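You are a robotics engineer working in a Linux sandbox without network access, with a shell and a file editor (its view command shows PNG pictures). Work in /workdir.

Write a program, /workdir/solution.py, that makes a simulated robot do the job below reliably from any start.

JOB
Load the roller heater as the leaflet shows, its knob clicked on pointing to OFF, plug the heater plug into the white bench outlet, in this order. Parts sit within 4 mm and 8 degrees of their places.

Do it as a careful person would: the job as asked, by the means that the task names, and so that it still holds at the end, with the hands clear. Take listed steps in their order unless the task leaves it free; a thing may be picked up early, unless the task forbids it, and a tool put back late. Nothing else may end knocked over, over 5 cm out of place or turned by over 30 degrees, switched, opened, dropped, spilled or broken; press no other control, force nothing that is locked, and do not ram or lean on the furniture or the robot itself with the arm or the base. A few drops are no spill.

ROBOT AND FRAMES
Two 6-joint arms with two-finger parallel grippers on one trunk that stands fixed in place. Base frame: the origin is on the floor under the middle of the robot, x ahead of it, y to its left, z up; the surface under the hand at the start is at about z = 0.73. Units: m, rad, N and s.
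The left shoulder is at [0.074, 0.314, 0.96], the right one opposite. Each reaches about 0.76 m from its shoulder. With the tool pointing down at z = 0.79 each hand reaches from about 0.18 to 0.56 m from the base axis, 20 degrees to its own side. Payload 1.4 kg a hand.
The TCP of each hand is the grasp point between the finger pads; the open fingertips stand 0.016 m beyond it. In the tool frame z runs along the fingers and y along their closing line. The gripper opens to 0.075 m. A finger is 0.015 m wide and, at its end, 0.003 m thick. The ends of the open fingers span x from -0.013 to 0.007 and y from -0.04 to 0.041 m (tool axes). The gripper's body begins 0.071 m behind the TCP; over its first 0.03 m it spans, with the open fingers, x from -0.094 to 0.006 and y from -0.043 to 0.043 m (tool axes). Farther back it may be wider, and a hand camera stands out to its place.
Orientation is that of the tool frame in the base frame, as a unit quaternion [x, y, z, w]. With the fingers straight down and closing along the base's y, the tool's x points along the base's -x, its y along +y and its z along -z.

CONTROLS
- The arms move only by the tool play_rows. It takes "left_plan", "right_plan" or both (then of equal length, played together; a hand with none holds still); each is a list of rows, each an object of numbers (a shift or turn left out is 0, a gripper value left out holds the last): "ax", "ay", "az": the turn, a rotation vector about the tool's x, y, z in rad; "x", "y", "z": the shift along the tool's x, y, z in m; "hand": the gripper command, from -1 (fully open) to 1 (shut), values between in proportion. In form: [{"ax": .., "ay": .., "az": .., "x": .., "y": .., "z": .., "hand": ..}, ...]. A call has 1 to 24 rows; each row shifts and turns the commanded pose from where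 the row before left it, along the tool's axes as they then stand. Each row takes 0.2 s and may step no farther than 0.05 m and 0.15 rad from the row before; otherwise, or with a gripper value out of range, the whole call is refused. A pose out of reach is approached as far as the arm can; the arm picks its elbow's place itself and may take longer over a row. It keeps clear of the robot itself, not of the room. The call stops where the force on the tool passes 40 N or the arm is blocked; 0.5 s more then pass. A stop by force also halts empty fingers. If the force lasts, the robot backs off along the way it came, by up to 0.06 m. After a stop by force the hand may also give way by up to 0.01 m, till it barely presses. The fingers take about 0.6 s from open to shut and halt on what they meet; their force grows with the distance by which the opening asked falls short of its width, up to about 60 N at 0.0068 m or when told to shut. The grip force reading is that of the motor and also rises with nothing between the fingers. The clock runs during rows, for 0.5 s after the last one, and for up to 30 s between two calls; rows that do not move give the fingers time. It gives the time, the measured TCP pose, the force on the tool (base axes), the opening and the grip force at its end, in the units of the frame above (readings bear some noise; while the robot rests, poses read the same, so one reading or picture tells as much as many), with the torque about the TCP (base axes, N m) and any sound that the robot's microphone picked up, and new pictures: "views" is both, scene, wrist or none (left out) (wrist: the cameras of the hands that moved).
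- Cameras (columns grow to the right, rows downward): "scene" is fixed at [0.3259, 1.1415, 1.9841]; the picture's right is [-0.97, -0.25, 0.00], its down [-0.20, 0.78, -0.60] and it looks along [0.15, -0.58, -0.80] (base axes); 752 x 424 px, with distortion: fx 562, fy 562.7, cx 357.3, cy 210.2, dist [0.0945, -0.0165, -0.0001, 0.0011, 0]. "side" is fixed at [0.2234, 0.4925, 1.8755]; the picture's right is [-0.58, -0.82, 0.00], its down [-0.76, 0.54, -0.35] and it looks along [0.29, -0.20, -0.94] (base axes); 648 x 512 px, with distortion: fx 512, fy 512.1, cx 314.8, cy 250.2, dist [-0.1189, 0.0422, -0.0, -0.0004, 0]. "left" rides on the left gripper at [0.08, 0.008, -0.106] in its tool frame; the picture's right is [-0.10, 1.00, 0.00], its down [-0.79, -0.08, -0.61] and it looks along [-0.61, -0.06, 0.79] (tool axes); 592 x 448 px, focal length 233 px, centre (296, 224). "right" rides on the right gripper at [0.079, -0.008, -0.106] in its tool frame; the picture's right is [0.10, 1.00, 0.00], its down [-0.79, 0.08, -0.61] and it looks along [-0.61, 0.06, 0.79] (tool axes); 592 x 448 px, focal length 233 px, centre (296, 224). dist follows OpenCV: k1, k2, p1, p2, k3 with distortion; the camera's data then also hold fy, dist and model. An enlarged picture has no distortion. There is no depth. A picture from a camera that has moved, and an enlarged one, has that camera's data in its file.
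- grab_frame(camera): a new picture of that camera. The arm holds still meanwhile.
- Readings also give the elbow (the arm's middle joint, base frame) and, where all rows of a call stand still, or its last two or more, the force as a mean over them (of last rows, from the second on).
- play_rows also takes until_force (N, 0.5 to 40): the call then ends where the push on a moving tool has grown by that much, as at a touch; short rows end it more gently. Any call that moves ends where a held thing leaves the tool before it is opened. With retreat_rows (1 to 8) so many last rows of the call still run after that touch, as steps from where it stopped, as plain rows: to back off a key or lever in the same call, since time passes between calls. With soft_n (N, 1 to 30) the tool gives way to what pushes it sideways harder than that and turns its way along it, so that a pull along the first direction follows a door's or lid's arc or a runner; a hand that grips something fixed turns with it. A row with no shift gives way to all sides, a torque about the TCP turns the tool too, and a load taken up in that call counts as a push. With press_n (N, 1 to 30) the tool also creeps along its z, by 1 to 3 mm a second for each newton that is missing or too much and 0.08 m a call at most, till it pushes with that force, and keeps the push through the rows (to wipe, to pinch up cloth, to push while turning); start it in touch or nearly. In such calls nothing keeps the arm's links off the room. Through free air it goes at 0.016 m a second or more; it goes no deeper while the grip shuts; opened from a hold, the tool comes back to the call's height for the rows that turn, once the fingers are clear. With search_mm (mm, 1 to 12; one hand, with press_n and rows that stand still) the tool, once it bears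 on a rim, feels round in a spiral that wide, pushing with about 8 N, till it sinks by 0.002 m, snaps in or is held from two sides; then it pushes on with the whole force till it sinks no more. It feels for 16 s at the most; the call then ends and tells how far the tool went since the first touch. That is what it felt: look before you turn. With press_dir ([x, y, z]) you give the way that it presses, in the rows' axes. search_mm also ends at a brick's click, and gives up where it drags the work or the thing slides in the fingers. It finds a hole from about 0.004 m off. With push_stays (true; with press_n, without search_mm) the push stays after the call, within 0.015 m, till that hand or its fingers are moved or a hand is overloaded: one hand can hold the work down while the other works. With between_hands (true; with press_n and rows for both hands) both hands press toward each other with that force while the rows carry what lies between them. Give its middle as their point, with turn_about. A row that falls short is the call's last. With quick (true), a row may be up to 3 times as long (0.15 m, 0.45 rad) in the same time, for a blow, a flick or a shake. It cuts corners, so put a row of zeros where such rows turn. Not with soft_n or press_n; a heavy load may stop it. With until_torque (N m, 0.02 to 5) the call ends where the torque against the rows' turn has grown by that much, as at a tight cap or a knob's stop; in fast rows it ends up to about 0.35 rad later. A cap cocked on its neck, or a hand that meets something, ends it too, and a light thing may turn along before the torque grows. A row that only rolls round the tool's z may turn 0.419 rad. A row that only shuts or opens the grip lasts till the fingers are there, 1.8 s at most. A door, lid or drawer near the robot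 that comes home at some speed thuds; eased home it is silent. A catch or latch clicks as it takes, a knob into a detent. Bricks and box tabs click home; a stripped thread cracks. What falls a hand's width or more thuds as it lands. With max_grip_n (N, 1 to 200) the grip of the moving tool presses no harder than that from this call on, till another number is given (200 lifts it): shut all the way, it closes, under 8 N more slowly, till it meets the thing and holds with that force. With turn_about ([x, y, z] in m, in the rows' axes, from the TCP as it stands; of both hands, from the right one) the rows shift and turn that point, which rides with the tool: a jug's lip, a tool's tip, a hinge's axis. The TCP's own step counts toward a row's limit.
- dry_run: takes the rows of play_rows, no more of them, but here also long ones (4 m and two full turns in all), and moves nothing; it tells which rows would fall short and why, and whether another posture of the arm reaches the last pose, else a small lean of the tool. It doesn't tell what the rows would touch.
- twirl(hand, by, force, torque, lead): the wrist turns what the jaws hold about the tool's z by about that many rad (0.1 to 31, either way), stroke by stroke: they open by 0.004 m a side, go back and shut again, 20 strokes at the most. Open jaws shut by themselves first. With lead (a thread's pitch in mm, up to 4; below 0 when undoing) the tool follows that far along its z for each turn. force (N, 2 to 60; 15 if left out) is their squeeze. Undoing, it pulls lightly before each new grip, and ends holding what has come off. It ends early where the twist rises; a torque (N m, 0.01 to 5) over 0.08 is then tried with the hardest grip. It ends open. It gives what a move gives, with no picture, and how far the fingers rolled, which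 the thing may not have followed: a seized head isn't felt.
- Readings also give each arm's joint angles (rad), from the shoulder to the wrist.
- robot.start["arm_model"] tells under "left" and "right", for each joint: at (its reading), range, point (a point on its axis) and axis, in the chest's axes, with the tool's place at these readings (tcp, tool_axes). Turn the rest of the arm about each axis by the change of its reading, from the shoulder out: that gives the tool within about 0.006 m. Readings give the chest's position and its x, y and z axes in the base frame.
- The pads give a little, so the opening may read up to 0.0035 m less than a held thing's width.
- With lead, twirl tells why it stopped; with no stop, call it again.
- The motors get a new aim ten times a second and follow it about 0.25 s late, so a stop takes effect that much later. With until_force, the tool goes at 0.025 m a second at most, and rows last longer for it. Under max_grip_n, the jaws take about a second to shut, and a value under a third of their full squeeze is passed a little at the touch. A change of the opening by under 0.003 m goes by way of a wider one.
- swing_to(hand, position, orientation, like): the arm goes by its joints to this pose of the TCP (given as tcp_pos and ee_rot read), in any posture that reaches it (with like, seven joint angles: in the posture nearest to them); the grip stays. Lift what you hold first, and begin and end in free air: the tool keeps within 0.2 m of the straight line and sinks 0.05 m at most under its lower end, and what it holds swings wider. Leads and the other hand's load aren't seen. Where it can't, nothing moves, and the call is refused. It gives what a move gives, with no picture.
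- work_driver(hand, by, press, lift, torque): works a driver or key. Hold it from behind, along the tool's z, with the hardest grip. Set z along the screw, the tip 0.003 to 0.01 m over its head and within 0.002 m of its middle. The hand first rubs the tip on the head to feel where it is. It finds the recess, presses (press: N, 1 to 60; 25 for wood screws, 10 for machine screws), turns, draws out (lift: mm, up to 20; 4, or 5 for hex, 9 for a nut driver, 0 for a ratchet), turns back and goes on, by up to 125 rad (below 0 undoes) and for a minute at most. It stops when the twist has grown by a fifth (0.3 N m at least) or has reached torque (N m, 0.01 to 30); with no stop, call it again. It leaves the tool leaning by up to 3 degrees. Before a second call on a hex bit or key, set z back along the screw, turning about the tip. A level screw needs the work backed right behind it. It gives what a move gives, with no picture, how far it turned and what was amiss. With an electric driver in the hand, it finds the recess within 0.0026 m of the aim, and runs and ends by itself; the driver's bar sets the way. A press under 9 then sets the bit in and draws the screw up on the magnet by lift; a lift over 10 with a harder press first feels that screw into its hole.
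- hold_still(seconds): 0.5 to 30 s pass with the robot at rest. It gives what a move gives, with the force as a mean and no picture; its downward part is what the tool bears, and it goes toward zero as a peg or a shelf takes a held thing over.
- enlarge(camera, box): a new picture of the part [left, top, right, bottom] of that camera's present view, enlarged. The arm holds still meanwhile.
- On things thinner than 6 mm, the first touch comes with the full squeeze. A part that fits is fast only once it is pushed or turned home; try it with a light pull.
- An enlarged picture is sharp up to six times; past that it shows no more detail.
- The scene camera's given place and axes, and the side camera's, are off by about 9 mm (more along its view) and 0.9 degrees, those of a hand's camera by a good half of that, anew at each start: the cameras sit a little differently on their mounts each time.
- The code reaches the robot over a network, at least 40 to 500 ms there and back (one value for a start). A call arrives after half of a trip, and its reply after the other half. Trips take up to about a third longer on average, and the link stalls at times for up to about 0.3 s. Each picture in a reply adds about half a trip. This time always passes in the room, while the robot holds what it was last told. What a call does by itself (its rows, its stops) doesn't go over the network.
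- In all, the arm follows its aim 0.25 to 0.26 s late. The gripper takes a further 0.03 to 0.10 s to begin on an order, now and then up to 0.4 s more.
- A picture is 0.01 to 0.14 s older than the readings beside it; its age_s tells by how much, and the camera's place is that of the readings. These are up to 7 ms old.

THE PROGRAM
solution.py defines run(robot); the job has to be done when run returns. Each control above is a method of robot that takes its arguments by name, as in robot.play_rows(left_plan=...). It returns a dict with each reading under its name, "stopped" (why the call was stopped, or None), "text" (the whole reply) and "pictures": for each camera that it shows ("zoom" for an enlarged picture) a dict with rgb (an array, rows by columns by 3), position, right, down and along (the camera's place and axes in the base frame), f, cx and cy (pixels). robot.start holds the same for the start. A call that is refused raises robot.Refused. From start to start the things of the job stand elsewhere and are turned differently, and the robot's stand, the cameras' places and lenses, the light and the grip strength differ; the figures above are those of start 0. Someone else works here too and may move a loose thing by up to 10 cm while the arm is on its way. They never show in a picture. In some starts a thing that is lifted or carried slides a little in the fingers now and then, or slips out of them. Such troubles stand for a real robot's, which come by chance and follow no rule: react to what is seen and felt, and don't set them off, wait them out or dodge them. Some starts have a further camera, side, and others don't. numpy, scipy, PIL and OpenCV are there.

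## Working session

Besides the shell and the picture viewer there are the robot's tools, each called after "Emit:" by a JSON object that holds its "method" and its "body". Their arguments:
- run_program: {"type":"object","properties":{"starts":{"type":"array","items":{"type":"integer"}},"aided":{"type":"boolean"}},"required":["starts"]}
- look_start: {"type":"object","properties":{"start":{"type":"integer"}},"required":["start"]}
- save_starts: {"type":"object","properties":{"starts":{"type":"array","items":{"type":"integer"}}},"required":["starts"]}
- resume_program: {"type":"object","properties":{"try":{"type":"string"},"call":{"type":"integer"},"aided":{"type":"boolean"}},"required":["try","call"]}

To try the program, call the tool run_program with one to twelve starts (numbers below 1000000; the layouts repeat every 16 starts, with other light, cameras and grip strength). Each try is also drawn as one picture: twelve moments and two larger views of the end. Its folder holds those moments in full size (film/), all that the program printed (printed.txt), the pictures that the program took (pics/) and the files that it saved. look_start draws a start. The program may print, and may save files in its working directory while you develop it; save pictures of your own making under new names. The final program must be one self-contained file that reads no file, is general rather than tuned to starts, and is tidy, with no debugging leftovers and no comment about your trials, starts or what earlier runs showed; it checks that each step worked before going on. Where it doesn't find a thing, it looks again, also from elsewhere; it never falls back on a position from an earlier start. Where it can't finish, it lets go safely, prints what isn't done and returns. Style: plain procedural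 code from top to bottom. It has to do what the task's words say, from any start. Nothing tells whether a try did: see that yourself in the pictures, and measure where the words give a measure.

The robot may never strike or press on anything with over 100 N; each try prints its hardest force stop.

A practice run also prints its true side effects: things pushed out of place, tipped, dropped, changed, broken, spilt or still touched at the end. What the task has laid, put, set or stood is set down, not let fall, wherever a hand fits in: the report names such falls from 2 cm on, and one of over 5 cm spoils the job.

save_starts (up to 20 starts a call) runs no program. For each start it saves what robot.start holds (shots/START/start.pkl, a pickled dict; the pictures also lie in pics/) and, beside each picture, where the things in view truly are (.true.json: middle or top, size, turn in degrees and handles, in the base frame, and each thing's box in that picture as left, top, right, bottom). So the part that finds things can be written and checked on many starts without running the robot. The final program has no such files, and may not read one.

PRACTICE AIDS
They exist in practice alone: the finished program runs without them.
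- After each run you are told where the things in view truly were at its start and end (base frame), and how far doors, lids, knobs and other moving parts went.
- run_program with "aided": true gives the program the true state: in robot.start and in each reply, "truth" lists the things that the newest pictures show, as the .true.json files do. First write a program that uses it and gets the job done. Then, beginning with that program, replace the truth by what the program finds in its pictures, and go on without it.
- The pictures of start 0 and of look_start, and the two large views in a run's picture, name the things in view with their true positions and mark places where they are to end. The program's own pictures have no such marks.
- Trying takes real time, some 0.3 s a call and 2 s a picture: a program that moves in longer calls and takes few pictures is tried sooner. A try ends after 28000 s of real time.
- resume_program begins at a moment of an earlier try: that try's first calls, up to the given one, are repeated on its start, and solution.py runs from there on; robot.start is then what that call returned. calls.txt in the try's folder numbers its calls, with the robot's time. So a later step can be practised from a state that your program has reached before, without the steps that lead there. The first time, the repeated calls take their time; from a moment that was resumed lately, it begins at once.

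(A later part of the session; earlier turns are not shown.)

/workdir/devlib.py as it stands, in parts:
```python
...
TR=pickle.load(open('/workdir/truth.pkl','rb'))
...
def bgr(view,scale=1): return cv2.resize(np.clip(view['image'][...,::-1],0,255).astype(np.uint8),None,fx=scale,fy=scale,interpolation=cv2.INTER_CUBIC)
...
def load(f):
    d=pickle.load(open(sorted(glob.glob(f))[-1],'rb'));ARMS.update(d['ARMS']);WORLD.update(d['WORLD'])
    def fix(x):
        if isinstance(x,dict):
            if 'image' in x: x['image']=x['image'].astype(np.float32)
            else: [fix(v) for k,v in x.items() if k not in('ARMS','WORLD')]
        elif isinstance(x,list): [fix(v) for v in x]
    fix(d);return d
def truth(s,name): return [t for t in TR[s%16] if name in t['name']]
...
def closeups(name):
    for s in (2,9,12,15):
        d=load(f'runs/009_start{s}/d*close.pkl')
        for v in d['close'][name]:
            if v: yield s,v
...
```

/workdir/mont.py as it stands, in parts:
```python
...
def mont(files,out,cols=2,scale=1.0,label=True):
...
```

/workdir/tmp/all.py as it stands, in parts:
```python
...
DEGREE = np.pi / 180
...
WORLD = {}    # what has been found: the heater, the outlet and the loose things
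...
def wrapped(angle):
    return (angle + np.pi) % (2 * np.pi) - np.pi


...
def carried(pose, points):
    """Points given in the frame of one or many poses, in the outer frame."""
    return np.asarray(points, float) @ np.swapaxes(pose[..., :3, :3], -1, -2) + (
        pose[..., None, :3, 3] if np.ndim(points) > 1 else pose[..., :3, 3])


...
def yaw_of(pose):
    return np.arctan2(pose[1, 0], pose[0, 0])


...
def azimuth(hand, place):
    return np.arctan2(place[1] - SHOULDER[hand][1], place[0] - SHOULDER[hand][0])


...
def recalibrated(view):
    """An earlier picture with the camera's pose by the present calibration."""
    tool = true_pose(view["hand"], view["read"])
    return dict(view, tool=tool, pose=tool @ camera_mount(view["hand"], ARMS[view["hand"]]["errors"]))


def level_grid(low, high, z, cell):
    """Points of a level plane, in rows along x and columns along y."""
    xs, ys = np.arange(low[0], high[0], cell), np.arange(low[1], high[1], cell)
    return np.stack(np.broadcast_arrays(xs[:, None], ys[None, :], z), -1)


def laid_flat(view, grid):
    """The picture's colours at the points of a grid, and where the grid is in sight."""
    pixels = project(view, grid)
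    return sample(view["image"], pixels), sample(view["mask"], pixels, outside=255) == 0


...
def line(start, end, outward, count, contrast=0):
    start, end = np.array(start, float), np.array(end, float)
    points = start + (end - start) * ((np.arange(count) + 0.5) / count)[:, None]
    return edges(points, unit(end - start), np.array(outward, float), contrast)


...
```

```bash
cd /workdir; cat src/42_find* src/45_survey* src/50_things*; cat build.py harness.py ex/e1.py devlib.py sub.py; cat mont.py
```

```text
# ---------------------------------------------------------------- finding the loose things

def colours_of(view):
    """Masks of the colours in a picture, judged against the bench's, and its brightness."""
    if "colours" not in view:
        logs = np.log(view["image"] + 2) - np.log(bench_colour(view) + 2).astype(np.float32)
        red, blue, light = logs[..., 0] - logs[..., 1], logs[..., 2] - logs[..., 1], logs[..., 1]
        grey = (red > 0.13) & (red < 0.6) & (blue > -0.2) & (blue < 0.28)
        masks = {"large": (red > 0.38) & (blue > 0.28) & (blue > 0.58 * red),
                 "medium": (red > 0.55) & (blue > 0.1) & (blue < 0.58 * red),
                 "small": (red < 0.2) & (blue > 0.18), "bench": (np.abs(red) < 0.13) & (np.abs(blue) < 0.1),
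                 "white": grey & (light > 0.1), "black": grey & (light < -0.25) | (light < -0.9) & (blue < 0.3),
                 "light": light, "seen": view["mask"] == 0}
        view["colours"] = {name: mask.astype(np.float32) for name, mask in masks.items()}
    return view["colours"]


def flat_colours(view, grid, *names):
    pixels = project(view, grid).astype(np.float32)
    return [sample(colours_of(view)[name], pixels, outside=0) for name in names]


def bench_grid(view, height, cell, reach=0.42):
    """A level grid over the part of the bench that is near the camera."""
    eye = view["pose"][:2, 3]
    return level_grid(np.maximum(eye - reach, (0.18, -0.45)), np.minimum(eye + reach, (0.92, 0.92)),
                      BENCH_Z + height, cell)


def well_seen(view, points):
    """Which points the camera sees from near enough and steeply enough to tell what stands there."""
    sight = points - view["pose"][:3, 3]
    distance = np.linalg.norm(sight, axis=-1)
    return (distance < 0.45) & (-sight[..., 2] > 1.9 * distance ** 2) & (-sight[..., 2] > 0.2 * distance)


def standing_rollers(view):
    """Kinds and rough poses of rollers, by the white dot in a coloured top."""
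    cell = 0.002
    grid = bench_grid(view, ROUND["large"][1], cell)
    light, seen, *masks = flat_colours(view, grid, "light", "seen", *ROWS)
    dot = averaged(light, disc(0.003, cell)) - averaged(light, disc(0.01, cell, 0.006))
    dot = np.clip(dot / 0.3, 0, 1) + 0.1 * dot
    dot *= (averaged(seen, disc(0.01, cell)) > 0.9) & well_seen(view, grid)
    scores = np.array([dot * averaged(mask, disc(ROUND[kind][0] - 0.002, cell, 0.0065))
                       for kind, mask in zip(ROWS, masks)])
    return [(list(ROWS)[scores[:, i, j].argmax()], pose_at((*grid[i, j, :2], BENCH_Z)))
            for i, j in peaks(scores.max(0), 0.4, 0.02 / cell)]


def standing_pots(view):
    """Rough poses of the pot, by its round white label."""
    cell = 0.002
    grid = bench_grid(view, ROUND["pot"][1], cell)
    white, seen = flat_colours(view, grid, "white", "seen")
    score = averaged(white, disc(0.016, cell)) - 1.5 * averaged(white, disc(0.024, cell, 0.018))
    score *= (averaged(seen, disc(0.022, cell)) > 0.95) & well_seen(view, grid)
    return [("pot", pose_at((*grid[cell][:2], BENCH_Z))) for cell in peaks(score, 0.45, 0.03 / cell)]


def pointer_yaw(view, pose):
    """Where the white line on the top of a knob points, and how much brighter than the rest of it it is."""
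    angles, radii = np.meshgrid(np.arange(0, 360, 3) * DEGREE, np.linspace(0.005, 0.0115, 5), indexing="ij")
    points = np.stack([radii * np.cos(angles), radii * np.sin(angles), 0 * radii + ROUND["knob"][1]], -1)
    light = flat_colours(view, carried(pose, points.reshape(-1, 3)), "light")[0].reshape(radii.shape).mean(1)
    light = sum(np.roll(light, k) for k in range(-2, 3)) / 5
    return angles[light.argmax(), 0], light.max() - np.median(light)


def dark_lumps(view, height, radius):
    """Places on the bench where something black of this size stands."""
    cell = 0.002
    grid = bench_grid(view, height, cell)
    top, seen = flat_colours(view, grid, "black", "seen")
    lump = np.minimum(top, flat_colours(view, grid - (height - 0.002) * UP, "black")[0])
    score = averaged(top + lump, disc(radius, cell)) / 2 - 1.5 * averaged(lump, disc(radius + 0.014, cell, radius + 0.006))
    score *= (averaged(seen, disc(radius + 0.008, cell)) > 0.95) & well_seen(view, grid)
    return [pose_at((*grid[cell][:2], BENCH_Z)) for cell in peaks(score, 0.45, 0.03 / cell)]


def standing_knobs(view):
    found = []
    for pose in dark_lumps(view, ROUND["knob"][1], 0.014):
        yaw, contrast = pointer_yaw(view, pose)
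        if contrast > 0.4:
            found.append(("knob", pose @ pose_at(turn=yaw * UP)))
    return found


def posts(but=None):
    """The upright round things, as far as they hide others."""
    return [(*thing["pose"][:2, 3], ROUND[thing["kind"]][0], thing["pose"][2, 3],
             thing["pose"][2, 3] + ROUND[thing["kind"]][1])
            for thing in WORLD["things"] if thing is not but and thing["kind"] in ROUND and thing["pose"][2, 2] > 0.9]


def pixels_for(view, place, length):
    return length * view["f"] / np.linalg.norm(place - view["pose"][:3, 3])


def fit_thing(view, kind, pose, spread, search=0.004, but=None):
    """Fit a thing's edges from a pose that is off by search at most. Gives the pose and the share of edges met."""
    widest = max(pixels_for(view, pose[:3, 3], search), 3)
    reaches = np.geomspace(widest, 1.5, 2 + int(np.log(widest / 1.5) / 0.45))
    return fit_edges([view], model_of(kind), pose, spread, reaches, posts(but))[:2]


def viewpoint(hand, target, swing, slant, distance, roll=0.0):
    """A tool pose in reach whose camera sees the target above the fingers, by slant off straight down.

    Swing turns the line of sight away from the one that leads out from the shoulder.
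    """
    heading = azimuth(hand, target) + swing
    for more in np.arange(0, 50, 4) * DEGREE:
        sight = tool_pose((0, 0, 0), heading, slant + more)[:3, 2]
        pose = tool_pose((0, 0, 0), heading, slant + more - 18 * DEGREE, roll)
        for extra in (0, 0.03, 0.06):
            trial = shifted(pose, target - (distance + extra) * sight - carried(pose, ARMS[hand]["mount"][:3, 3]))
            if joint_room(hand, trial) > 0.04 and carried(trial, hand_points(hand, OPEN_GAP))[:, 2].min() > 0.86:
                return trial
    return None


def look_from(robot, hand, target, swing, slant, distance, roll=0.0, radius=None):
    """Take the hand to a viewpoint and give its picture, or None."""
    pose = viewpoint(hand, np.asarray(target, float), swing * DEGREE, slant * DEGREE, distance, roll * DEGREE)
    if pose is None or not travel(robot, hand, pose):
        return None
    return look(robot, hand, target if radius else None, radius)


def calibrate_fingers(robot, hand):
    """Find the fingertips against the wall, which tells how the camera sits on its mount."""
    side = 1 if hand == "left" else -1
    for heading, pitch in ((-15, 70), (0, 62), (-35, 75), (25, 66), (0, 85)):
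        goal = tool_pose((0.48, 0.2 * side, 1.05), heading * side * DEGREE, pitch * DEGREE)
        if travel(robot, hand, goal, OPEN_GAP):
            tips = fingertips_in(look(robot, hand, tool_of(hand)[:3, 3], 0.06), ARMS[hand]["gap"])
            if tips is not None:
                ARMS[hand]["fingertips"].append(tips)
                adjust_calibration(2)
                return True
    return False


def find_heater(robot):
    """Look over the bench with the left hand till the heater is found."""
    for x, y, slant in ((0.55, 0.3, 30), (0.55, 0.1, 35), (0.55, 0.5, 35), (0.65, 0.3, 45), (0.4, 0.3, 20)):
        view = look_from(robot, "left", (x, y, BENCH_Z), 0, slant, 0.38)
        rough = None if view is None else heater_roughly(view)
        if rough is not None:
            WORLD["heater"] = rough
            if sight_heater(view, coarse=True) is not None:
                adjust_calibration()
                return True
    return False


def calibrate_arm(robot, hand, looks):
    """Look at the heater from several sides and solve for the arm's errors. Gives the pictures."""
    views = []
    for swing, slant, distance, roll in looks:
        middle = carried(WORLD["heater"], (0, -0.03, PLATE_Z))
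        view = look_from(robot, hand, middle, swing, slant, distance, roll, 0.14 if hand == "right" else None)
        if view is None:
            continue
        views.append(view)
        if len(ARMS[hand]["sightings"]) < 3 or sight_heater(view) is None:
            sight_heater(view, coarse=True)
        adjust_calibration(2)
    return views


LEFT_LOOKS = [(25, 30, 0.3, 0), (50, 35, 0.26, -10), (20, 55, 0.24, 25), (0, 25, 0.22, 0), (-20, 55, 0.24, -25),
              (-50, 35, 0.26, 10), (-20, 35, 0.42, -20), (0, 65, 0.3, 0)]
RIGHT_LOOKS = [(0, 45, 0.42, 0), (25, 50, 0.36, 10), (0, 62, 0.32, 30), (-25, 55, 0.36, -15), (0, 55, 0.55, -25),
               (10, 70, 0.42, 0)]


def blocks_of(thing):
    return []


"""build.py EXPERIMENT.py [STATE.pkl]  -> solution.py for practice;  build.py final -> the clean program"""
import sys,glob,re,pickle,base64,zlib
src=''.join(open(f).read() for f in sorted(glob.glob('/workdir/src/*.py')))
if sys.argv[1]=='final':
    out=''.join(l for l in src.splitlines(True) if '#DBG' not in l).rstrip()+'\n'
else:
    out=src.replace('def run(robot):','def run_job(robot):')+open('/workdir/harness.py').read()
    if len(sys.argv)>2:
        d=pickle.load(open(sys.argv[2],'rb'));d={k:d[k] for k in('ARMS','WORLD','n')}
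        out+='import base64,zlib\n_S=_pk.loads(zlib.decompress(base64.b64decode(%r)))\n'%base64.b64encode(zlib.compress(pickle.dumps(d)))
        out+='def restore():\n    ARMS.update(_S["ARMS"]);WORLD.update(_S["WORLD"]);_LOG["n"]=_S["n"]\n'
    out+=open(sys.argv[1]).read()+'''
def run(robot):
    import traceback
    try: experiment(_Spy(robot))
    except Exception: note(traceback.format_exc()); print(traceback.format_exc()[-600:])
    note("end")
'''
compile(out,'solution.py','exec');open('/workdir/solution.py','w').write(out)
# ---- development harness
import pickle as _pk, time as _time
np.set_printoptions(precision=2, suppress=True, linewidth=200)
_LOG = {"t": 0.0, "n": 0, "truth": None}
def note(*a):
    with open("log.txt", "a") as f:
        print("%6.1f #%d c%.0f" % (_LOG["t"], _LOG["n"], _time.process_time()), *[round(float(x), 4) if isinstance(x, (float, np.floating)) else x for x in a], file=f)
def _light(x):
    if isinstance(x, dict): return {k: (np.round(v).astype(np.uint8) if k == "image" else _light(v)) for k, v in x.items()}
    if isinstance(x, list): return [_light(v) for v in x]
    return x
def dump(tag, **data):
    data = _light(data); data.update(ARMS=ARMS, WORLD=WORLD, truth=_LOG["truth"], n=_LOG["n"])
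    _pk.dump(data, open("d%04d_%s.pkl" % (_LOG["n"], tag), "wb"))
class _Spy:
    def __init__(self, robot): self._r = robot; self.start = robot.start; self.Refused = robot.Refused
    def __getattr__(self, name):
        f = getattr(self._r, name)
        def call(**k):
            r = f(**k); _LOG["n"] += 1; _LOG["t"] = r.get("time_s", _LOG["t"]); _LOG["truth"] = r.get("truth", _LOG["truth"]); _LOG["reply"] = r
            extra = [l for l in r["text"].split("\n") if not l.startswith(("left_", "right_", "time_s", "chest", "left joints", "right joints")) and l.strip()]
            if name not in ("grab_frame", "enlarge") and extra: note("  text:", " | ".join(extra)[:330])
            return r
        return call
def experiment(robot):
    begin(robot.start)
    WORLD["fixtures"] = [(0.6, 0.3, 0, 0.5, 0.9, 0, 0.835)]
    park(robot, "right"); park(robot, "left")
    views = []; close = {}
    note("fingers", calibrate_fingers(robot, "right"))
    park(robot, "right")
    note("fingers", calibrate_fingers(robot, "left"))
    note("heater", find_heater(robot), WORLD["heater"][:3, 3])
    views += calibrate_arm(robot, "left", LEFT_LOOKS)
    for t, sw, sl, d in (((.42,.05,.75),0,15,.33), ((.42,.33,.75),0,10,.33), ((.48,.6,.75),0,20,.33), ((.62,.65,.78),0,40,.33), ((.72,.25,.75),0,45,.33)):
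        views.append(look_from(robot, "left", t, sw, sl, d))
    park(robot, "left")
    views += calibrate_arm(robot, "right", RIGHT_LOOKS)
    for t, sw, sl, d in (((.65,-.05,.75),0,40,.33), ((.42,-.15,.75),0,12,.33)):
        views.append(look_from(robot, "right", t, sw, sl, d))
    note(WORLD["heater"][:3, 3] * 1e3, yaw_of(WORLD["heater"]) / DEGREE)
    for h in ARMS: note(h, ARMS[h]["errors"] * 1e3)
    dump("survey", views=views)
    H = WORLD["heater"]
    def shots(h, name, t, r, L):
        close[name] = close.get(name, []) + [look_from(robot, h, t, sw, sl, d, 0, r) for sw, sl, d in L]
    shots("right", "outlet", carried(H, (.087, -.281, .025)), .065, ((0, 35, .2), (-35, 50, .2), (35, 50, .2)))
    shots("right", "plug", carried(H, (.085, -.39, .014)), .045, ((0, 30, .2), (-45, 50, .2), (45, 50, .2), (0, 68, .3)))
    park(robot, "right")
    shots("left", "shaft", carried(H, (-.043, -.15, .045)), .025, ((0, 15, .2), (-45, 45, .2), (45, 45, .2), (0, 65, .22)))
    shots("left", "outlet", carried(H, (.087, -.281, .025)), .03, ((0, 45, .2),))
    T = {t["name"]: np.array(t["centre"]) for t in TRUTH[LAYOUT(robot.start)]}
    shots("left", "knob", T["heat knob"], .028, ((0, 15, .2), (40, 45, .2), (-30, 60, .22)))
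    shots("left", "pot", T["roller pin pot"], .04, ((0, 25, .2), (-30, 60, .22)))
    shots("left", "cover", T["clear roller cover"] + [0, 0, .02], .17, ((0, 40, .25), (-40, 55, .27), (35, 60, .3)))
    for kind in ROWS:
        c = min((np.array(t["centre"]) for t in TRUTH[LAYOUT(robot.start)] if t["name"].startswith(kind)), key=lambda c: np.hypot(c[0] - .4, c[1] - .3))
        shots("left", kind, c, .042, ((0, 30, .22), (0, 58, .22)))
    park(robot, "left")
    dump("close", close=close)
import glob,pickle,json,sys,time
def _load():
    s=''.join(open(f).read() for f in sorted(glob.glob('/workdir/src/*.py')))
    open('/workdir/tmp/all.py','w').write(s)
    return compile(s,'/workdir/tmp/all.py','exec')
exec(_load())
from mont import mont
np.set_printoptions(precision=3,suppress=True,linewidth=200)
TR=pickle.load(open('/workdir/truth.pkl','rb'))
VERB=True
def note(*a):
    if VERB: print(*[round(x,4) if isinstance(x,float) else x for x in a])
def dump(*a,**k): pass
def loadlog(d): return pickle.load(open(d+'/log.pkl','rb'))
def start_of(s): return pickle.load(open(f'/workdir/shots/{s%16}/start.pkl','rb'))
def read_of(r,h): return pose_at(r[h+"_tcp_pos"],Rotation.from_quat(r[h+"_ee_rot"]).as_rotvec())
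def bgr(view,scale=1): return cv2.resize(np.clip(view['image'][...,::-1],0,255).astype(np.uint8),None,fx=scale,fy=scale,interpolation=cv2.INTER_CUBIC)
def draw(view,model,pose,scale=2,img=None,col=(0,255,0),posts=()):
    im=bgr(view,scale) if img is None else img
    E,u,n=edges_in(view,model,pose,posts)
    for a,b in zip(u,n[:,::-1]*[-1,1]):
        a=(a+.5)*scale-.5
        cv2.line(im,tuple(((a-b*1.5)*16).astype(int)),tuple(((a+b*1.5)*16).astype(int)),col,1,cv2.LINE_AA,4)
    return im
def load(f):
    d=pickle.load(open(sorted(glob.glob(f))[-1],'rb'));ARMS.update(d['ARMS']);WORLD.update(d['WORLD'])
    def fix(x):
        if isinstance(x,dict):
            if 'image' in x: x['image']=x['image'].astype(np.float32)
            else: [fix(v) for k,v in x.items() if k not in('ARMS','WORLD')]
        elif isinstance(x,list): [fix(v) for v in x]
    fix(d);return d
def truth(s,name): return [t for t in TR[s%16] if name in t['name']]
def sub(f,a,b):
    f='/workdir/src/'+f if '/' not in f else f
    s=open(f).read();assert s.count(a)==1,(f,a,s.count(a));open(f,'w').write(s.replace(a,b))
def shape_fit(groups,make,H,names,reaches=(8,6,4,3,2,2),sig=.003,faint=2.):
    """groups: dicts view,pose,spread ; make(H)->model whose row count doesn't depend on small changes of H"""
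    H=dict(H)
    for g in groups: g.setdefault('start',g['pose'])
    for reach in reaches:
        M=make(H);Ms=[make({**H,k:H[k]+1e-6}) for k in names];As=np.eye(len(names))/sig**2;bs=np.zeros(len(names))
        for g in groups:
            v=g['view'];pose,g['share'],A=fit_edges([v],M,g['pose'],g['spread'],(reach,),g.get('posts',()),faint);g['pose']=pose
            if g['share']<.15: continue
            eye=carried(inverse(pose),v['pose'][:3,3]);E=M(eye);rows,u,n=edges_in(v,M,pose,g.get('posts',()))
            keys={tuple(r):i for i,r in enumerate(E)};idx=[keys[tuple(r)] for r in rows]
            off,st=nearest_edges(v,u,n,rows[:,9],reach);X=carried(pose,rows[:,:3])
            G=np.stack([((project(v,X+1e-5*e)-u)*n).sum(1)/1e-5 for e in np.eye(3)],1)
            Js=[]
            for m in Ms:
                E2=m(eye);Js.append((G*((E2[idx,:3]-rows[:,:3])@pose[:3,:3].T)).sum(1)/1e-6 if len(E2)==len(E) else np.zeros(len(rows)))
            Js=np.stack(Js,1);Js[np.abs(Js)>5e4]=0;J=np.hstack([G,np.cross(X-pose[:3,3],G),Js]);s=max(.5,reach/3)
            w=np.clip((st-faint)/(3*faint),0,1)/(1+(off/s)**2)**2/(2*s)**2
            A=J.T@(J*w[:,None]);b=J.T@(w*off);P=np.diag(1/np.array(g['spread'])**2);A[:6,:6]+=P;b[:6]-=P@change_to(pose,g['start'])
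            K=np.linalg.solve(A[:6,:6],A[:6,6:]);As+=A[6:,6:]-A[6:,:6]@K;bs+=b[6:]-K.T@b[:6]
        for k,x in zip(names,np.linalg.solve(As,bs)): H[k]+=x
    print(np.round([g['share'] for g in groups],2),{k:round(float(H[k])*1e3,2) for k in names})
    return H
def closeups(name):
    for s in (2,9,12,15):
        d=load(f'runs/009_start{s}/d*close.pkl')
        for v in d['close'][name]:
            if v: yield s,v
def crop(im,v,c,r,scale):
    u=project(v,c)*scale;h=int(r*v['f']/np.linalg.norm(c-v['pose'][:3,3])*scale);im=np.pad(im,((h,h),(h,h),(0,0)));x,y=np.clip(u.astype(int),0,np.array(im.shape[1::-1])-2*h)
    return cv2.resize(im[y:y+2*h,x:x+2*h],(300,300),interpolation=cv2.INTER_AREA)[::-1,::-1]
import glob
def _f(f): return glob.glob('/workdir/src/'+f+'*')[0] if '/' not in f else f
def sub(f,a,b):
    f=_f(f);s=open(f).read();assert s.count(a)==1,(f,a,s.count(a));open(f,'w').write(s.replace(a,b))
def redef(f,name,new):
    """replace the top-level function name by new text"""
    import re
    f=_f(f);s=open(f).read();m=re.search(r'^def '+name+r'\(.*?(?=^\S|\Z)',s,re.S|re.M);assert m,name
    open(f,'w').write(s[:m.start()]+(new.strip('\n')+'\n\n\n' if new.strip() else '')+s[m.end():])
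import sys,cv2,numpy as np
def mont(files,out,cols=2,scale=1.0,label=True):
    ims=[cv2.imread(f) if isinstance(f,str) else f for f in files]
    ims=[cv2.resize(i,None,fx=scale,fy=scale,interpolation=cv2.INTER_CUBIC if scale>1 else cv2.INTER_AREA) for i in ims]
    h=max(i.shape[0] for i in ims);w=max(i.shape[1] for i in ims)
    rows=(len(ims)+cols-1)//cols
    M=np.zeros((rows*h,cols*w,3),np.uint8)
    for k,i in enumerate(ims):
        r,c=divmod(k,cols); M[r*h:r*h+i.shape[0],c*w:c*w+i.shape[1]]=i
        if label: cv2.putText(M,(files[k].split('/')[-1] if isinstance(files[k],str) else str(k)),(c*w+3,r*h+12),0,0.4,(0,255,255),1)
    cv2.imwrite(out,M)
if __name__=='__main__':
    mont(sys.argv[4:],sys.argv[1],int(sys.argv[2]),float(sys.argv[3]))
```

View /workdir/start0/pics/000_scene.png

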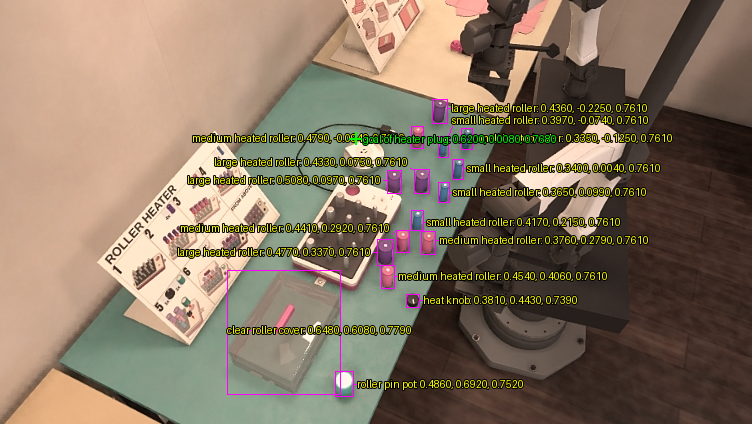

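```bash
cd /workdir; python -c "
from devlib import *
for t in TR[0]: print(t)
"; ls runs/009_start2; cat ex/truth.py | cut -c1-300 | tail -5; ls old tmp | head -80
```

```text
{'name': 'large heated roller', 'centre': [0.477, 0.337, 0.761], 'size': [0.038, 0.036, 0.062], 'yaw': -142.0, 'tilt': 0, 'foot_top_z': [0.73, 0.792]}
{'name': 'large heated roller', 'centre': [0.433, 0.075, 0.761], 'size': [0.038, 0.036, 0.062], 'yaw': -24.0, 'tilt': 0, 'foot_top_z': [0.73, 0.792], 'box': [63, 250, 105, 285]}
{'name': 'large heated roller', 'centre': [0.508, 0.097, 0.761], 'size': [0.038, 0.036, 0.062], 'yaw': -69.0, 'tilt': 0, 'foot_top_z': [0.73, 0.792], 'box': [100, 272, 133, 305]}
{'name': 'large heated roller', 'centre': [0.436, -0.225, 0.761], 'size': [0.038, 0.036, 0.062], 'yaw': 172.0, 'tilt': 0, 'foot_top_z': [0.73, 0.792]}
{'name': 'medium heated roller', 'centre': [0.479, -0.094, 0.761], 'size': [0.03, 0.029, 0.062], 'yaw': 158.0, 'tilt': 0, 'foot_top_z': [0.73, 0.792], 'box': [2, 275, 43, 307]}
{'name': 'medium heated roller', 'centre': [0.441, 0.292, 0.761], 'size': [0.03, 0.029, 0.062], 'yaw': 103.0, 'tilt': 0, 'foot_top_z': [0.73, 0.792], 'box': [180, 241, 202, 266]}
{'name': 'medium heated roller', 'centre': [0.376, 0.279, 0.761], 'size': [0.03, 0.029, 0.062], 'yaw': 64.0, 'tilt': 0, 'foot_top_z': [0.73, 0.792], 'box': [156, 217, 185, 251]}
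{'name': 'medium heated roller', 'centre': [0.454, 0.406, 0.761], 'size': [0.03, 0.029, 0.062], 'yaw': -67.0, 'tilt': 0, 'foot_top_z': [0.73, 0.792], 'box': [242, 239, 258, 271]}
{'name': 'small heated roller', 'centre': [0.417, 0.215, 0.761], 'size': [0.024, 0.023, 0.062], 'yaw': -25.0, 'tilt': 0, 'foot_top_z': [0.73, 0.792], 'box': [135, 238, 159, 269]}
{'name': 'small heated roller', 'centre': [0.397, -0.074, 0.761], 'size': [0.024, 0.023, 0.062], 'yaw': -104.0, 'tilt': 0, 'foot_top_z': [0.73, 0.792], 'box': [0, 249, 19, 271]}
{'name': 'small heated roller', 'centre': [0.34, 0.004, 0.761], 'size': [0.024, 0.023, 0.062], 'yaw': -75.0, 'tilt': 0, 'foot_top_z': [0.73, 0.792], 'box': [0, 222, 34, 255]}
{'name': 'small heated roller', 'centre': [0.335, -0.125, 0.761], 'size': [0.024, 0.023, 0.062], 'yaw': 124.0, 'tilt': 0, 'foot_top_z': [0.73, 0.792]}
{'name': 'small heated roller', 'centre': [0.365, 0.099, 0.761], 'size': [0.024, 0.023, 0.062], 'yaw': 174.0, 'tilt': 0, 'foot_top_z': [0.73, 0.792], 'box': [52, 226, 91, 258]}
{'name': 'roller pin pot', 'centre': [0.486, 0.692, 0.752], 'size': [0.04, 0.04, 0.044], 'yaw': 125.0, 'tilt': 0, 'foot_top_z': [0.73, 0.774]}
{'name': 'clear roller cover', 'centre': [0.648, 0.608, 0.779], 'size': [0.23, 0.168, 0.098], 'yaw': -100.0, 'tilt': 0, 'foot_top_z': [0.73, 0.828], 'box': [298, 266, 370, 332]}
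{'name': 'heat knob', 'centre': [0.381, 0.443, 0.739], 'size': [0.03, 0.03, 0.018], 'yaw': 22.0, 'tilt': 0, 'foot_top_z': [0.73, 0.748], 'box': [253, 209, 269, 226]}
calls.txt
d0108_survey.pkl
d0191_close.pkl
film
film.png
log.txt
pics
printed.txt
solution.py
TRUTH={0: [{'name': 'large heated roller', 'centre': [0.477, 0.337, 0.761], 'yaw': -142.0}, {'name': 'large heated roller', 'centre': [0.433, 0.075, 0.761], 'yaw': -24.0}, {'name': 'large heated roller', 'centre': [0.508, 0.097, 0.761], 'yaw': -69.0}, {'name': 'large heated roller', 'centre': [0.436
import os,re
def LAYOUT(start): return min(TRUTH,key=lambda s:sum(np.abs(np.array(start[k])-v).sum() for k,v in STARTS[s].items()))
STARTS={0: {'left_tcp_pos': [0.2119, 0.5017, 0.9879], 'right_tcp_pos': [0.2666, -0.0641, 1.0175]}, 1: {'left_tcp_pos': [0.3199, 0.2308, 1.0199], 'right_tcp_pos': [0.2746, -0.0038, 0.9849]}, 2: {'left_tcp_pos': [0.3198, 0.1029, 0.9853], 'right_tcp_pos': [0.2949, -0.1549, 0.985]}, 3: {'left_tcp_pos': 
old:
dev.py
exp.py
hm.py
kin.py
lib0.py
t1.py
t2.py
t3.py
t4.py
t5.py
vis.py

tmp:
a.png
all.py
b.png
e.py
s100.pkl
s101.pkl
s102.pkl
s104.pkl
s106.pkl
s110.pkl
s111.pkl
s113.pkl
sets.pkl
```

```bash
cd /workdir; cat > t2.py <<'E'
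from devlib import *
ims=[]
for s,v in closeups('outlet'):
    if s in (2,9): ims.append(bgr(v)[::-1,::-1].copy())
mont(ims,'tmp/a.png',4,0.8)
ims=[]
for s,v in closeups('plug'):
    if s in (2,9): ims.append(bgr(v)[::-1,::-1].copy())
mont(ims,'tmp/b.png',4,0.8)
E
python t2.py; ls runs/004*/pics | head -40
```

```text
runs/004_start0/pics:
000_left.json
000_left.png
000_right.json
000_right.png
000_scene.json
000_scene.png
000_side.json
000_side.png
001_zoom.json
001_zoom.png
002_zoom.json
002_zoom.png
003_zoom.json
003_zoom.png
004_zoom.json
004_zoom.png

runs/004_start1/pics:
000_left.json
000_left.png
000_right.json
000_right.png
000_scene.json
000_scene.png
000_side.json
000_side.png
001_zoom.json
001_zoom.png
002_zoom.json
002_zoom.png
003_zoom.json
003_zoom.png
004_zoom.json
004_zoom.png

runs/004_start2/pics:
000_left.json
000_left.png
000_right.json
```

View /workdir/tmp/a.png

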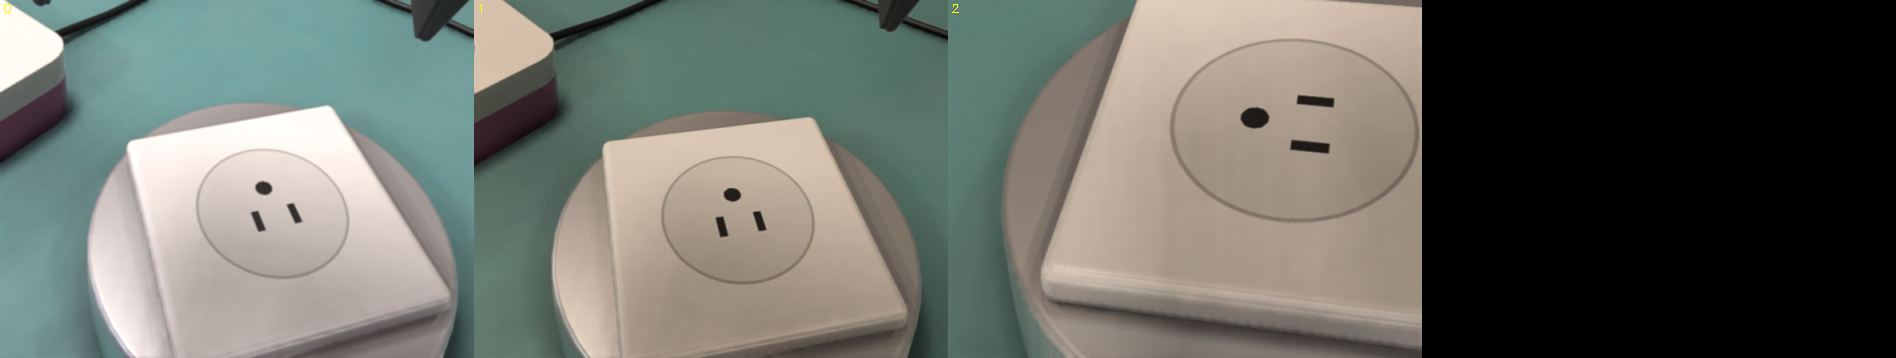

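View /workdir/tmp/b.png

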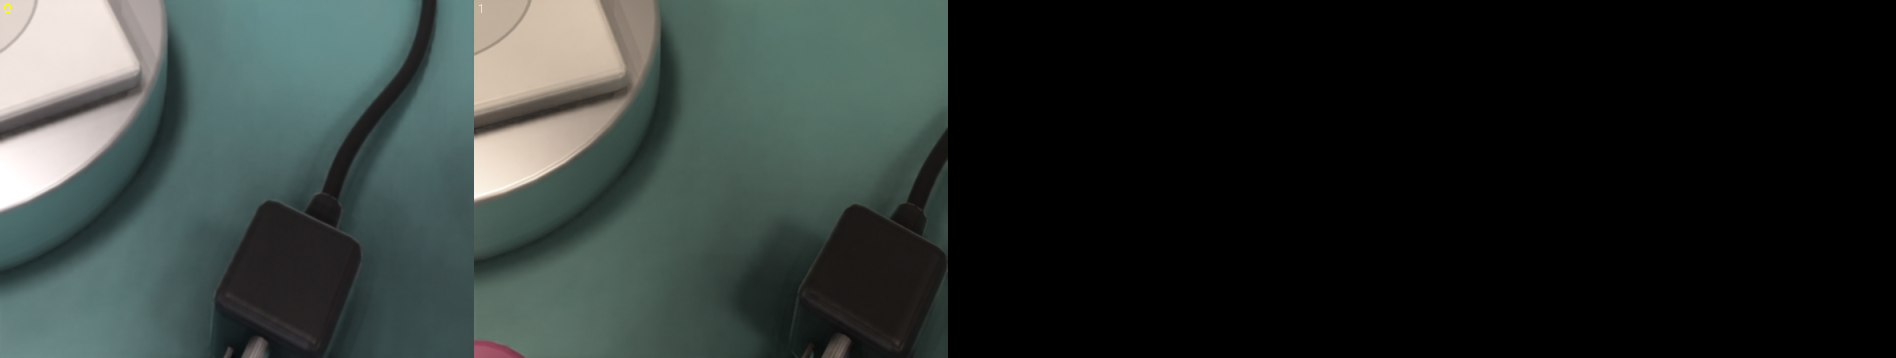

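```bash
cd /workdir; cat > t2.py <<'E'
from devlib import *
ims=[]
for s in (2,9,12,15):
    d=load(f'runs/009_start{s}/d*survey.pkl');H=WORLD['heater'];print(s,H[:3,3],yaw_of(H)/DEGREE,[v is not None for v in d['views']])
    v=recalibrated(d['views'][-2])
    for z in (0.014,):
        g=level_grid((-.1,-.55),(.25,-.15),z,.001)[::-1,::-1]
        c,seen=laid_flat(v,carried(H,g.reshape(-1,3)).reshape(g.shape))
        im=np.clip(c[...,::-1],0,255).astype(np.uint8).copy()
        for k in range(0,400,50): cv2.line(im,(k,0),(k,350),(0,255,255),1);cv2.line(im,(0,k),(400,k),(0,255,255),1)
        ims.append(im)
mont(ims,'tmp/a.png',4,1)
ims=[]
for s,v in closeups('shaft'):
    if s in (2,9): ims.append(bgr(v)[::-1,::-1].copy())
mont(ims,'tmp/b.png',4,0.7)
E
python t2.py
```

```text
2 [0.595 0.247 0.729] -10.43363140601855 [True, True, True, True, True, True, True, True, True, True, True, True, True, True, True, True, True, True, True, True, True]
9 [0.558 0.284 0.73 ] -10.269427659329333 [True, True, True, True, True, True, True, True, True, True, True, True, True, True, True, True, True, True, True, True, True]
12 [0.59  0.322 0.73 ] -9.850322626119228 [True, True, True, True, True, True, True, True, True, True, True, True, True, True, True, True, True, True, True, True, True]
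15 [0.602 0.319 0.729] -10.056950125818025 [True, True, True, True, True, True, True, True, True, True, True, True, True, True, True, True, True, True, True, True, True]
```

View /workdir/tmp/a.png

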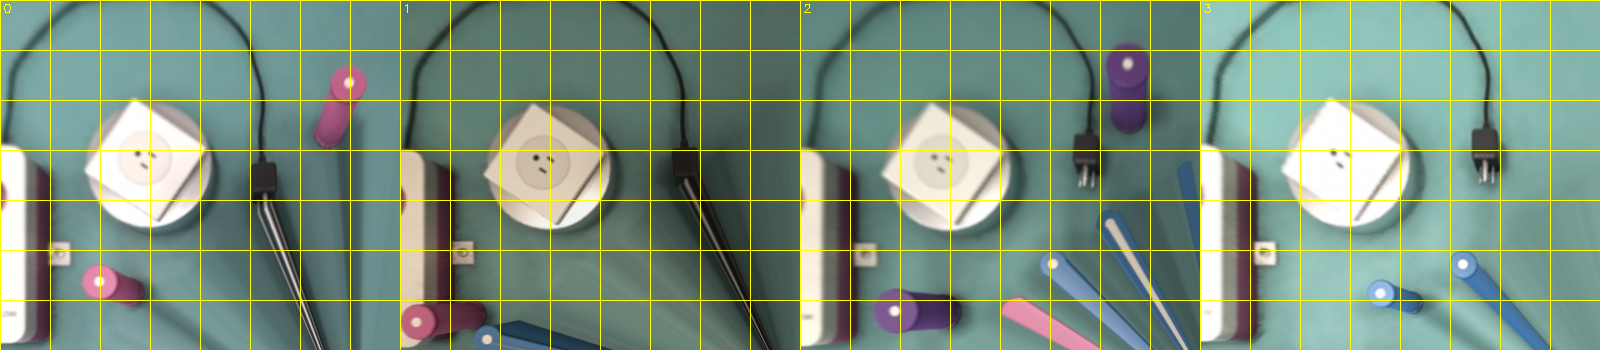

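View /workdir/tmp/b.png

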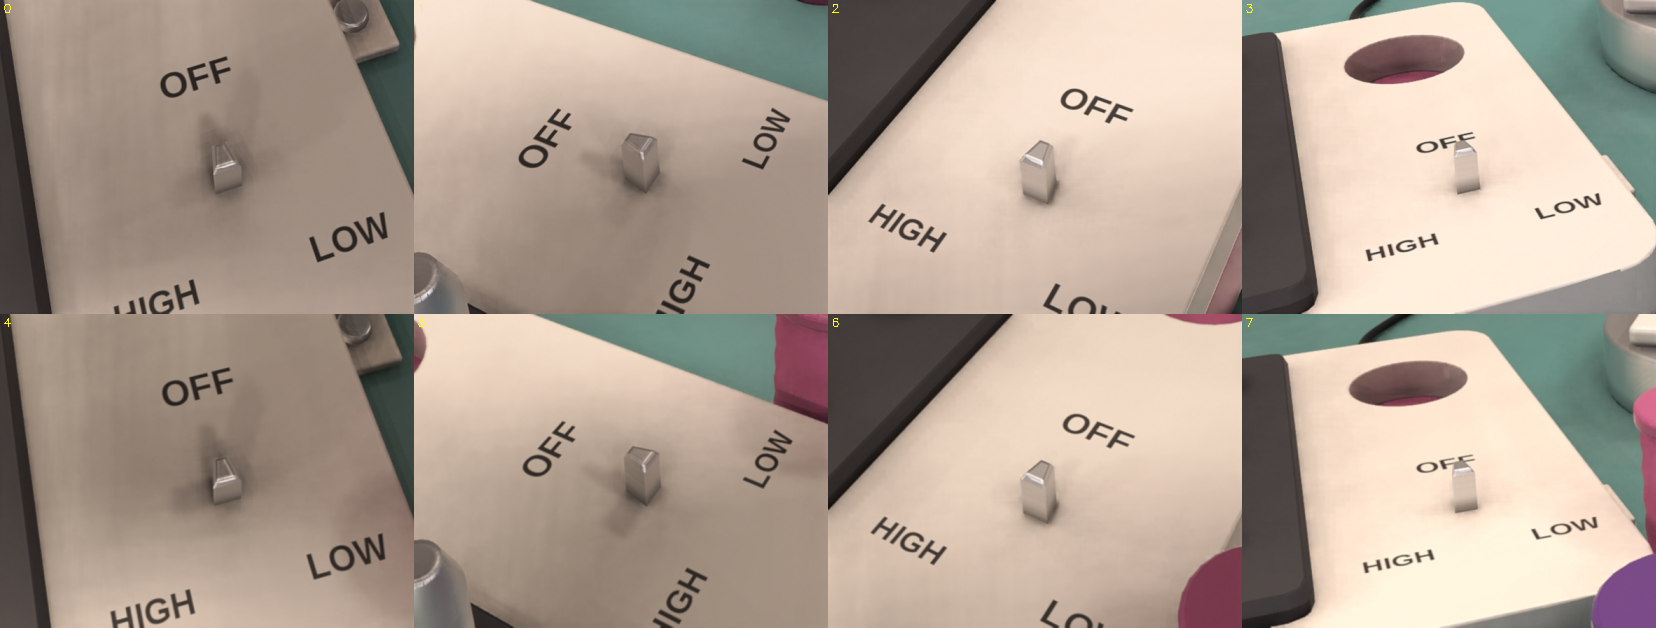

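```bash
cd /workdir; cat > t2.py <<'E'
from devlib import *
ims=[]
for s,v in closeups('cover'):
    ims.append(bgr(v)[::-1,::-1].copy())
print(len(ims))
mont(ims[:9],'tmp/b.png',3,1)
for s in range(16):
    c=truth(s,'cover')[0];k=truth(s,'knob')[0];p=truth(s,'pot')[0]
    f=lambda c:(round(float(np.hypot(c['centre'][0]-.06,c['centre'][1]-.3)),3),round(azimuth('left',c['centre'])/DEGREE))
    print(s,'cover',c['centre'][:2],f(c),'heading',round((c['yaw']+90+90)%180-90),'| knob',k['centre'][:2],f(k),round(wrapped((k['yaw']+90)*DEGREE)/DEGREE),'| pot',p['centre'][:2],f(p))
E
python t2.py
```

```text
12
0 cover [0.648, 0.608] (0.664, 28) heading -10 | knob [0.381, 0.443] (0.351, 24) 112 | pot [0.486, 0.692] (0.579, 43)
1 cover [0.621, 0.697] (0.687, 35) heading -3 | knob [0.457, 0.444] (0.422, 20) 141 | pot [0.408, 0.491] (0.397, 29)
2 cover [0.632, 0.551] (0.625, 24) heading -14 | knob [0.471, 0.447] (0.436, 20) -145 | pot [0.483, 0.654] (0.552, 40)
3 cover [0.576, 0.754] (0.687, 41) heading 45 | knob [0.523, 0.553] (0.528, 29) 28 | pot [0.423, 0.714] (0.551, 49)
4 cover [0.647, 0.623] (0.67, 29) heading -10 | knob [0.434, 0.583] (0.469, 37) -109 | pot [0.455, 0.437] (0.418, 19)
5 cover [0.607, 0.651] (0.65, 33) heading 42 | knob [0.454, 0.449] (0.421, 21) 70 | pot [0.498, 0.527] (0.493, 27)
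6 cover [0.646, 0.557] (0.64, 24) heading -8 | knob [0.461, 0.384] (0.41, 12) -36 | pot [0.512, 0.431] (0.471, 16)
7 cover [0.651, 0.64] (0.682, 30) heading 7 | knob [0.484, 0.378] (0.431, 10) -22 | pot [0.574, 0.446] (0.534, 16)
8 cover [0.568, 0.66] (0.623, 35) heading -2 | knob [0.385, 0.362] (0.331, 11) -147 | pot [0.457, 0.454] (0.426, 21)
9 cover [0.597, 0.629] (0.63, 31) heading -42 | knob [0.426, 0.464] (0.401, 24) -130 | pot [0.375, 0.378] (0.325, 14)
10 cover [0.585, 0.77] (0.705, 42) heading -8 | knob [0.416, 0.409] (0.372, 17) 37 | pot [0.391, 0.478] (0.376, 28)
11 cover [0.625, 0.566] (0.624, 25) heading -41 | knob [0.394, 0.193] (0.351, -18) 59 | pot [0.424, 0.47] (0.402, 25)
12 cover [0.584, 0.652] (0.631, 34) heading -31 | knob [0.428, 0.389] (0.379, 14) 151 | pot [0.423, 0.493] (0.411, 28)
13 cover [0.577, 0.608] (0.602, 31) heading -10 | knob [0.407, 0.743] (0.563, 52) 34 | pot [0.391, 0.48] (0.377, 29)
14 cover [0.605, 0.566] (0.606, 26) heading -37 | knob [0.44, 0.474] (0.418, 25) 143 | pot [0.457, 0.365] (0.402, 9)
15 cover [0.684, 0.702] (0.742, 33) heading -48 | knob [0.464, 0.325] (0.405, 4) -43 | pot [0.499, 0.601] (0.532, 34)
```

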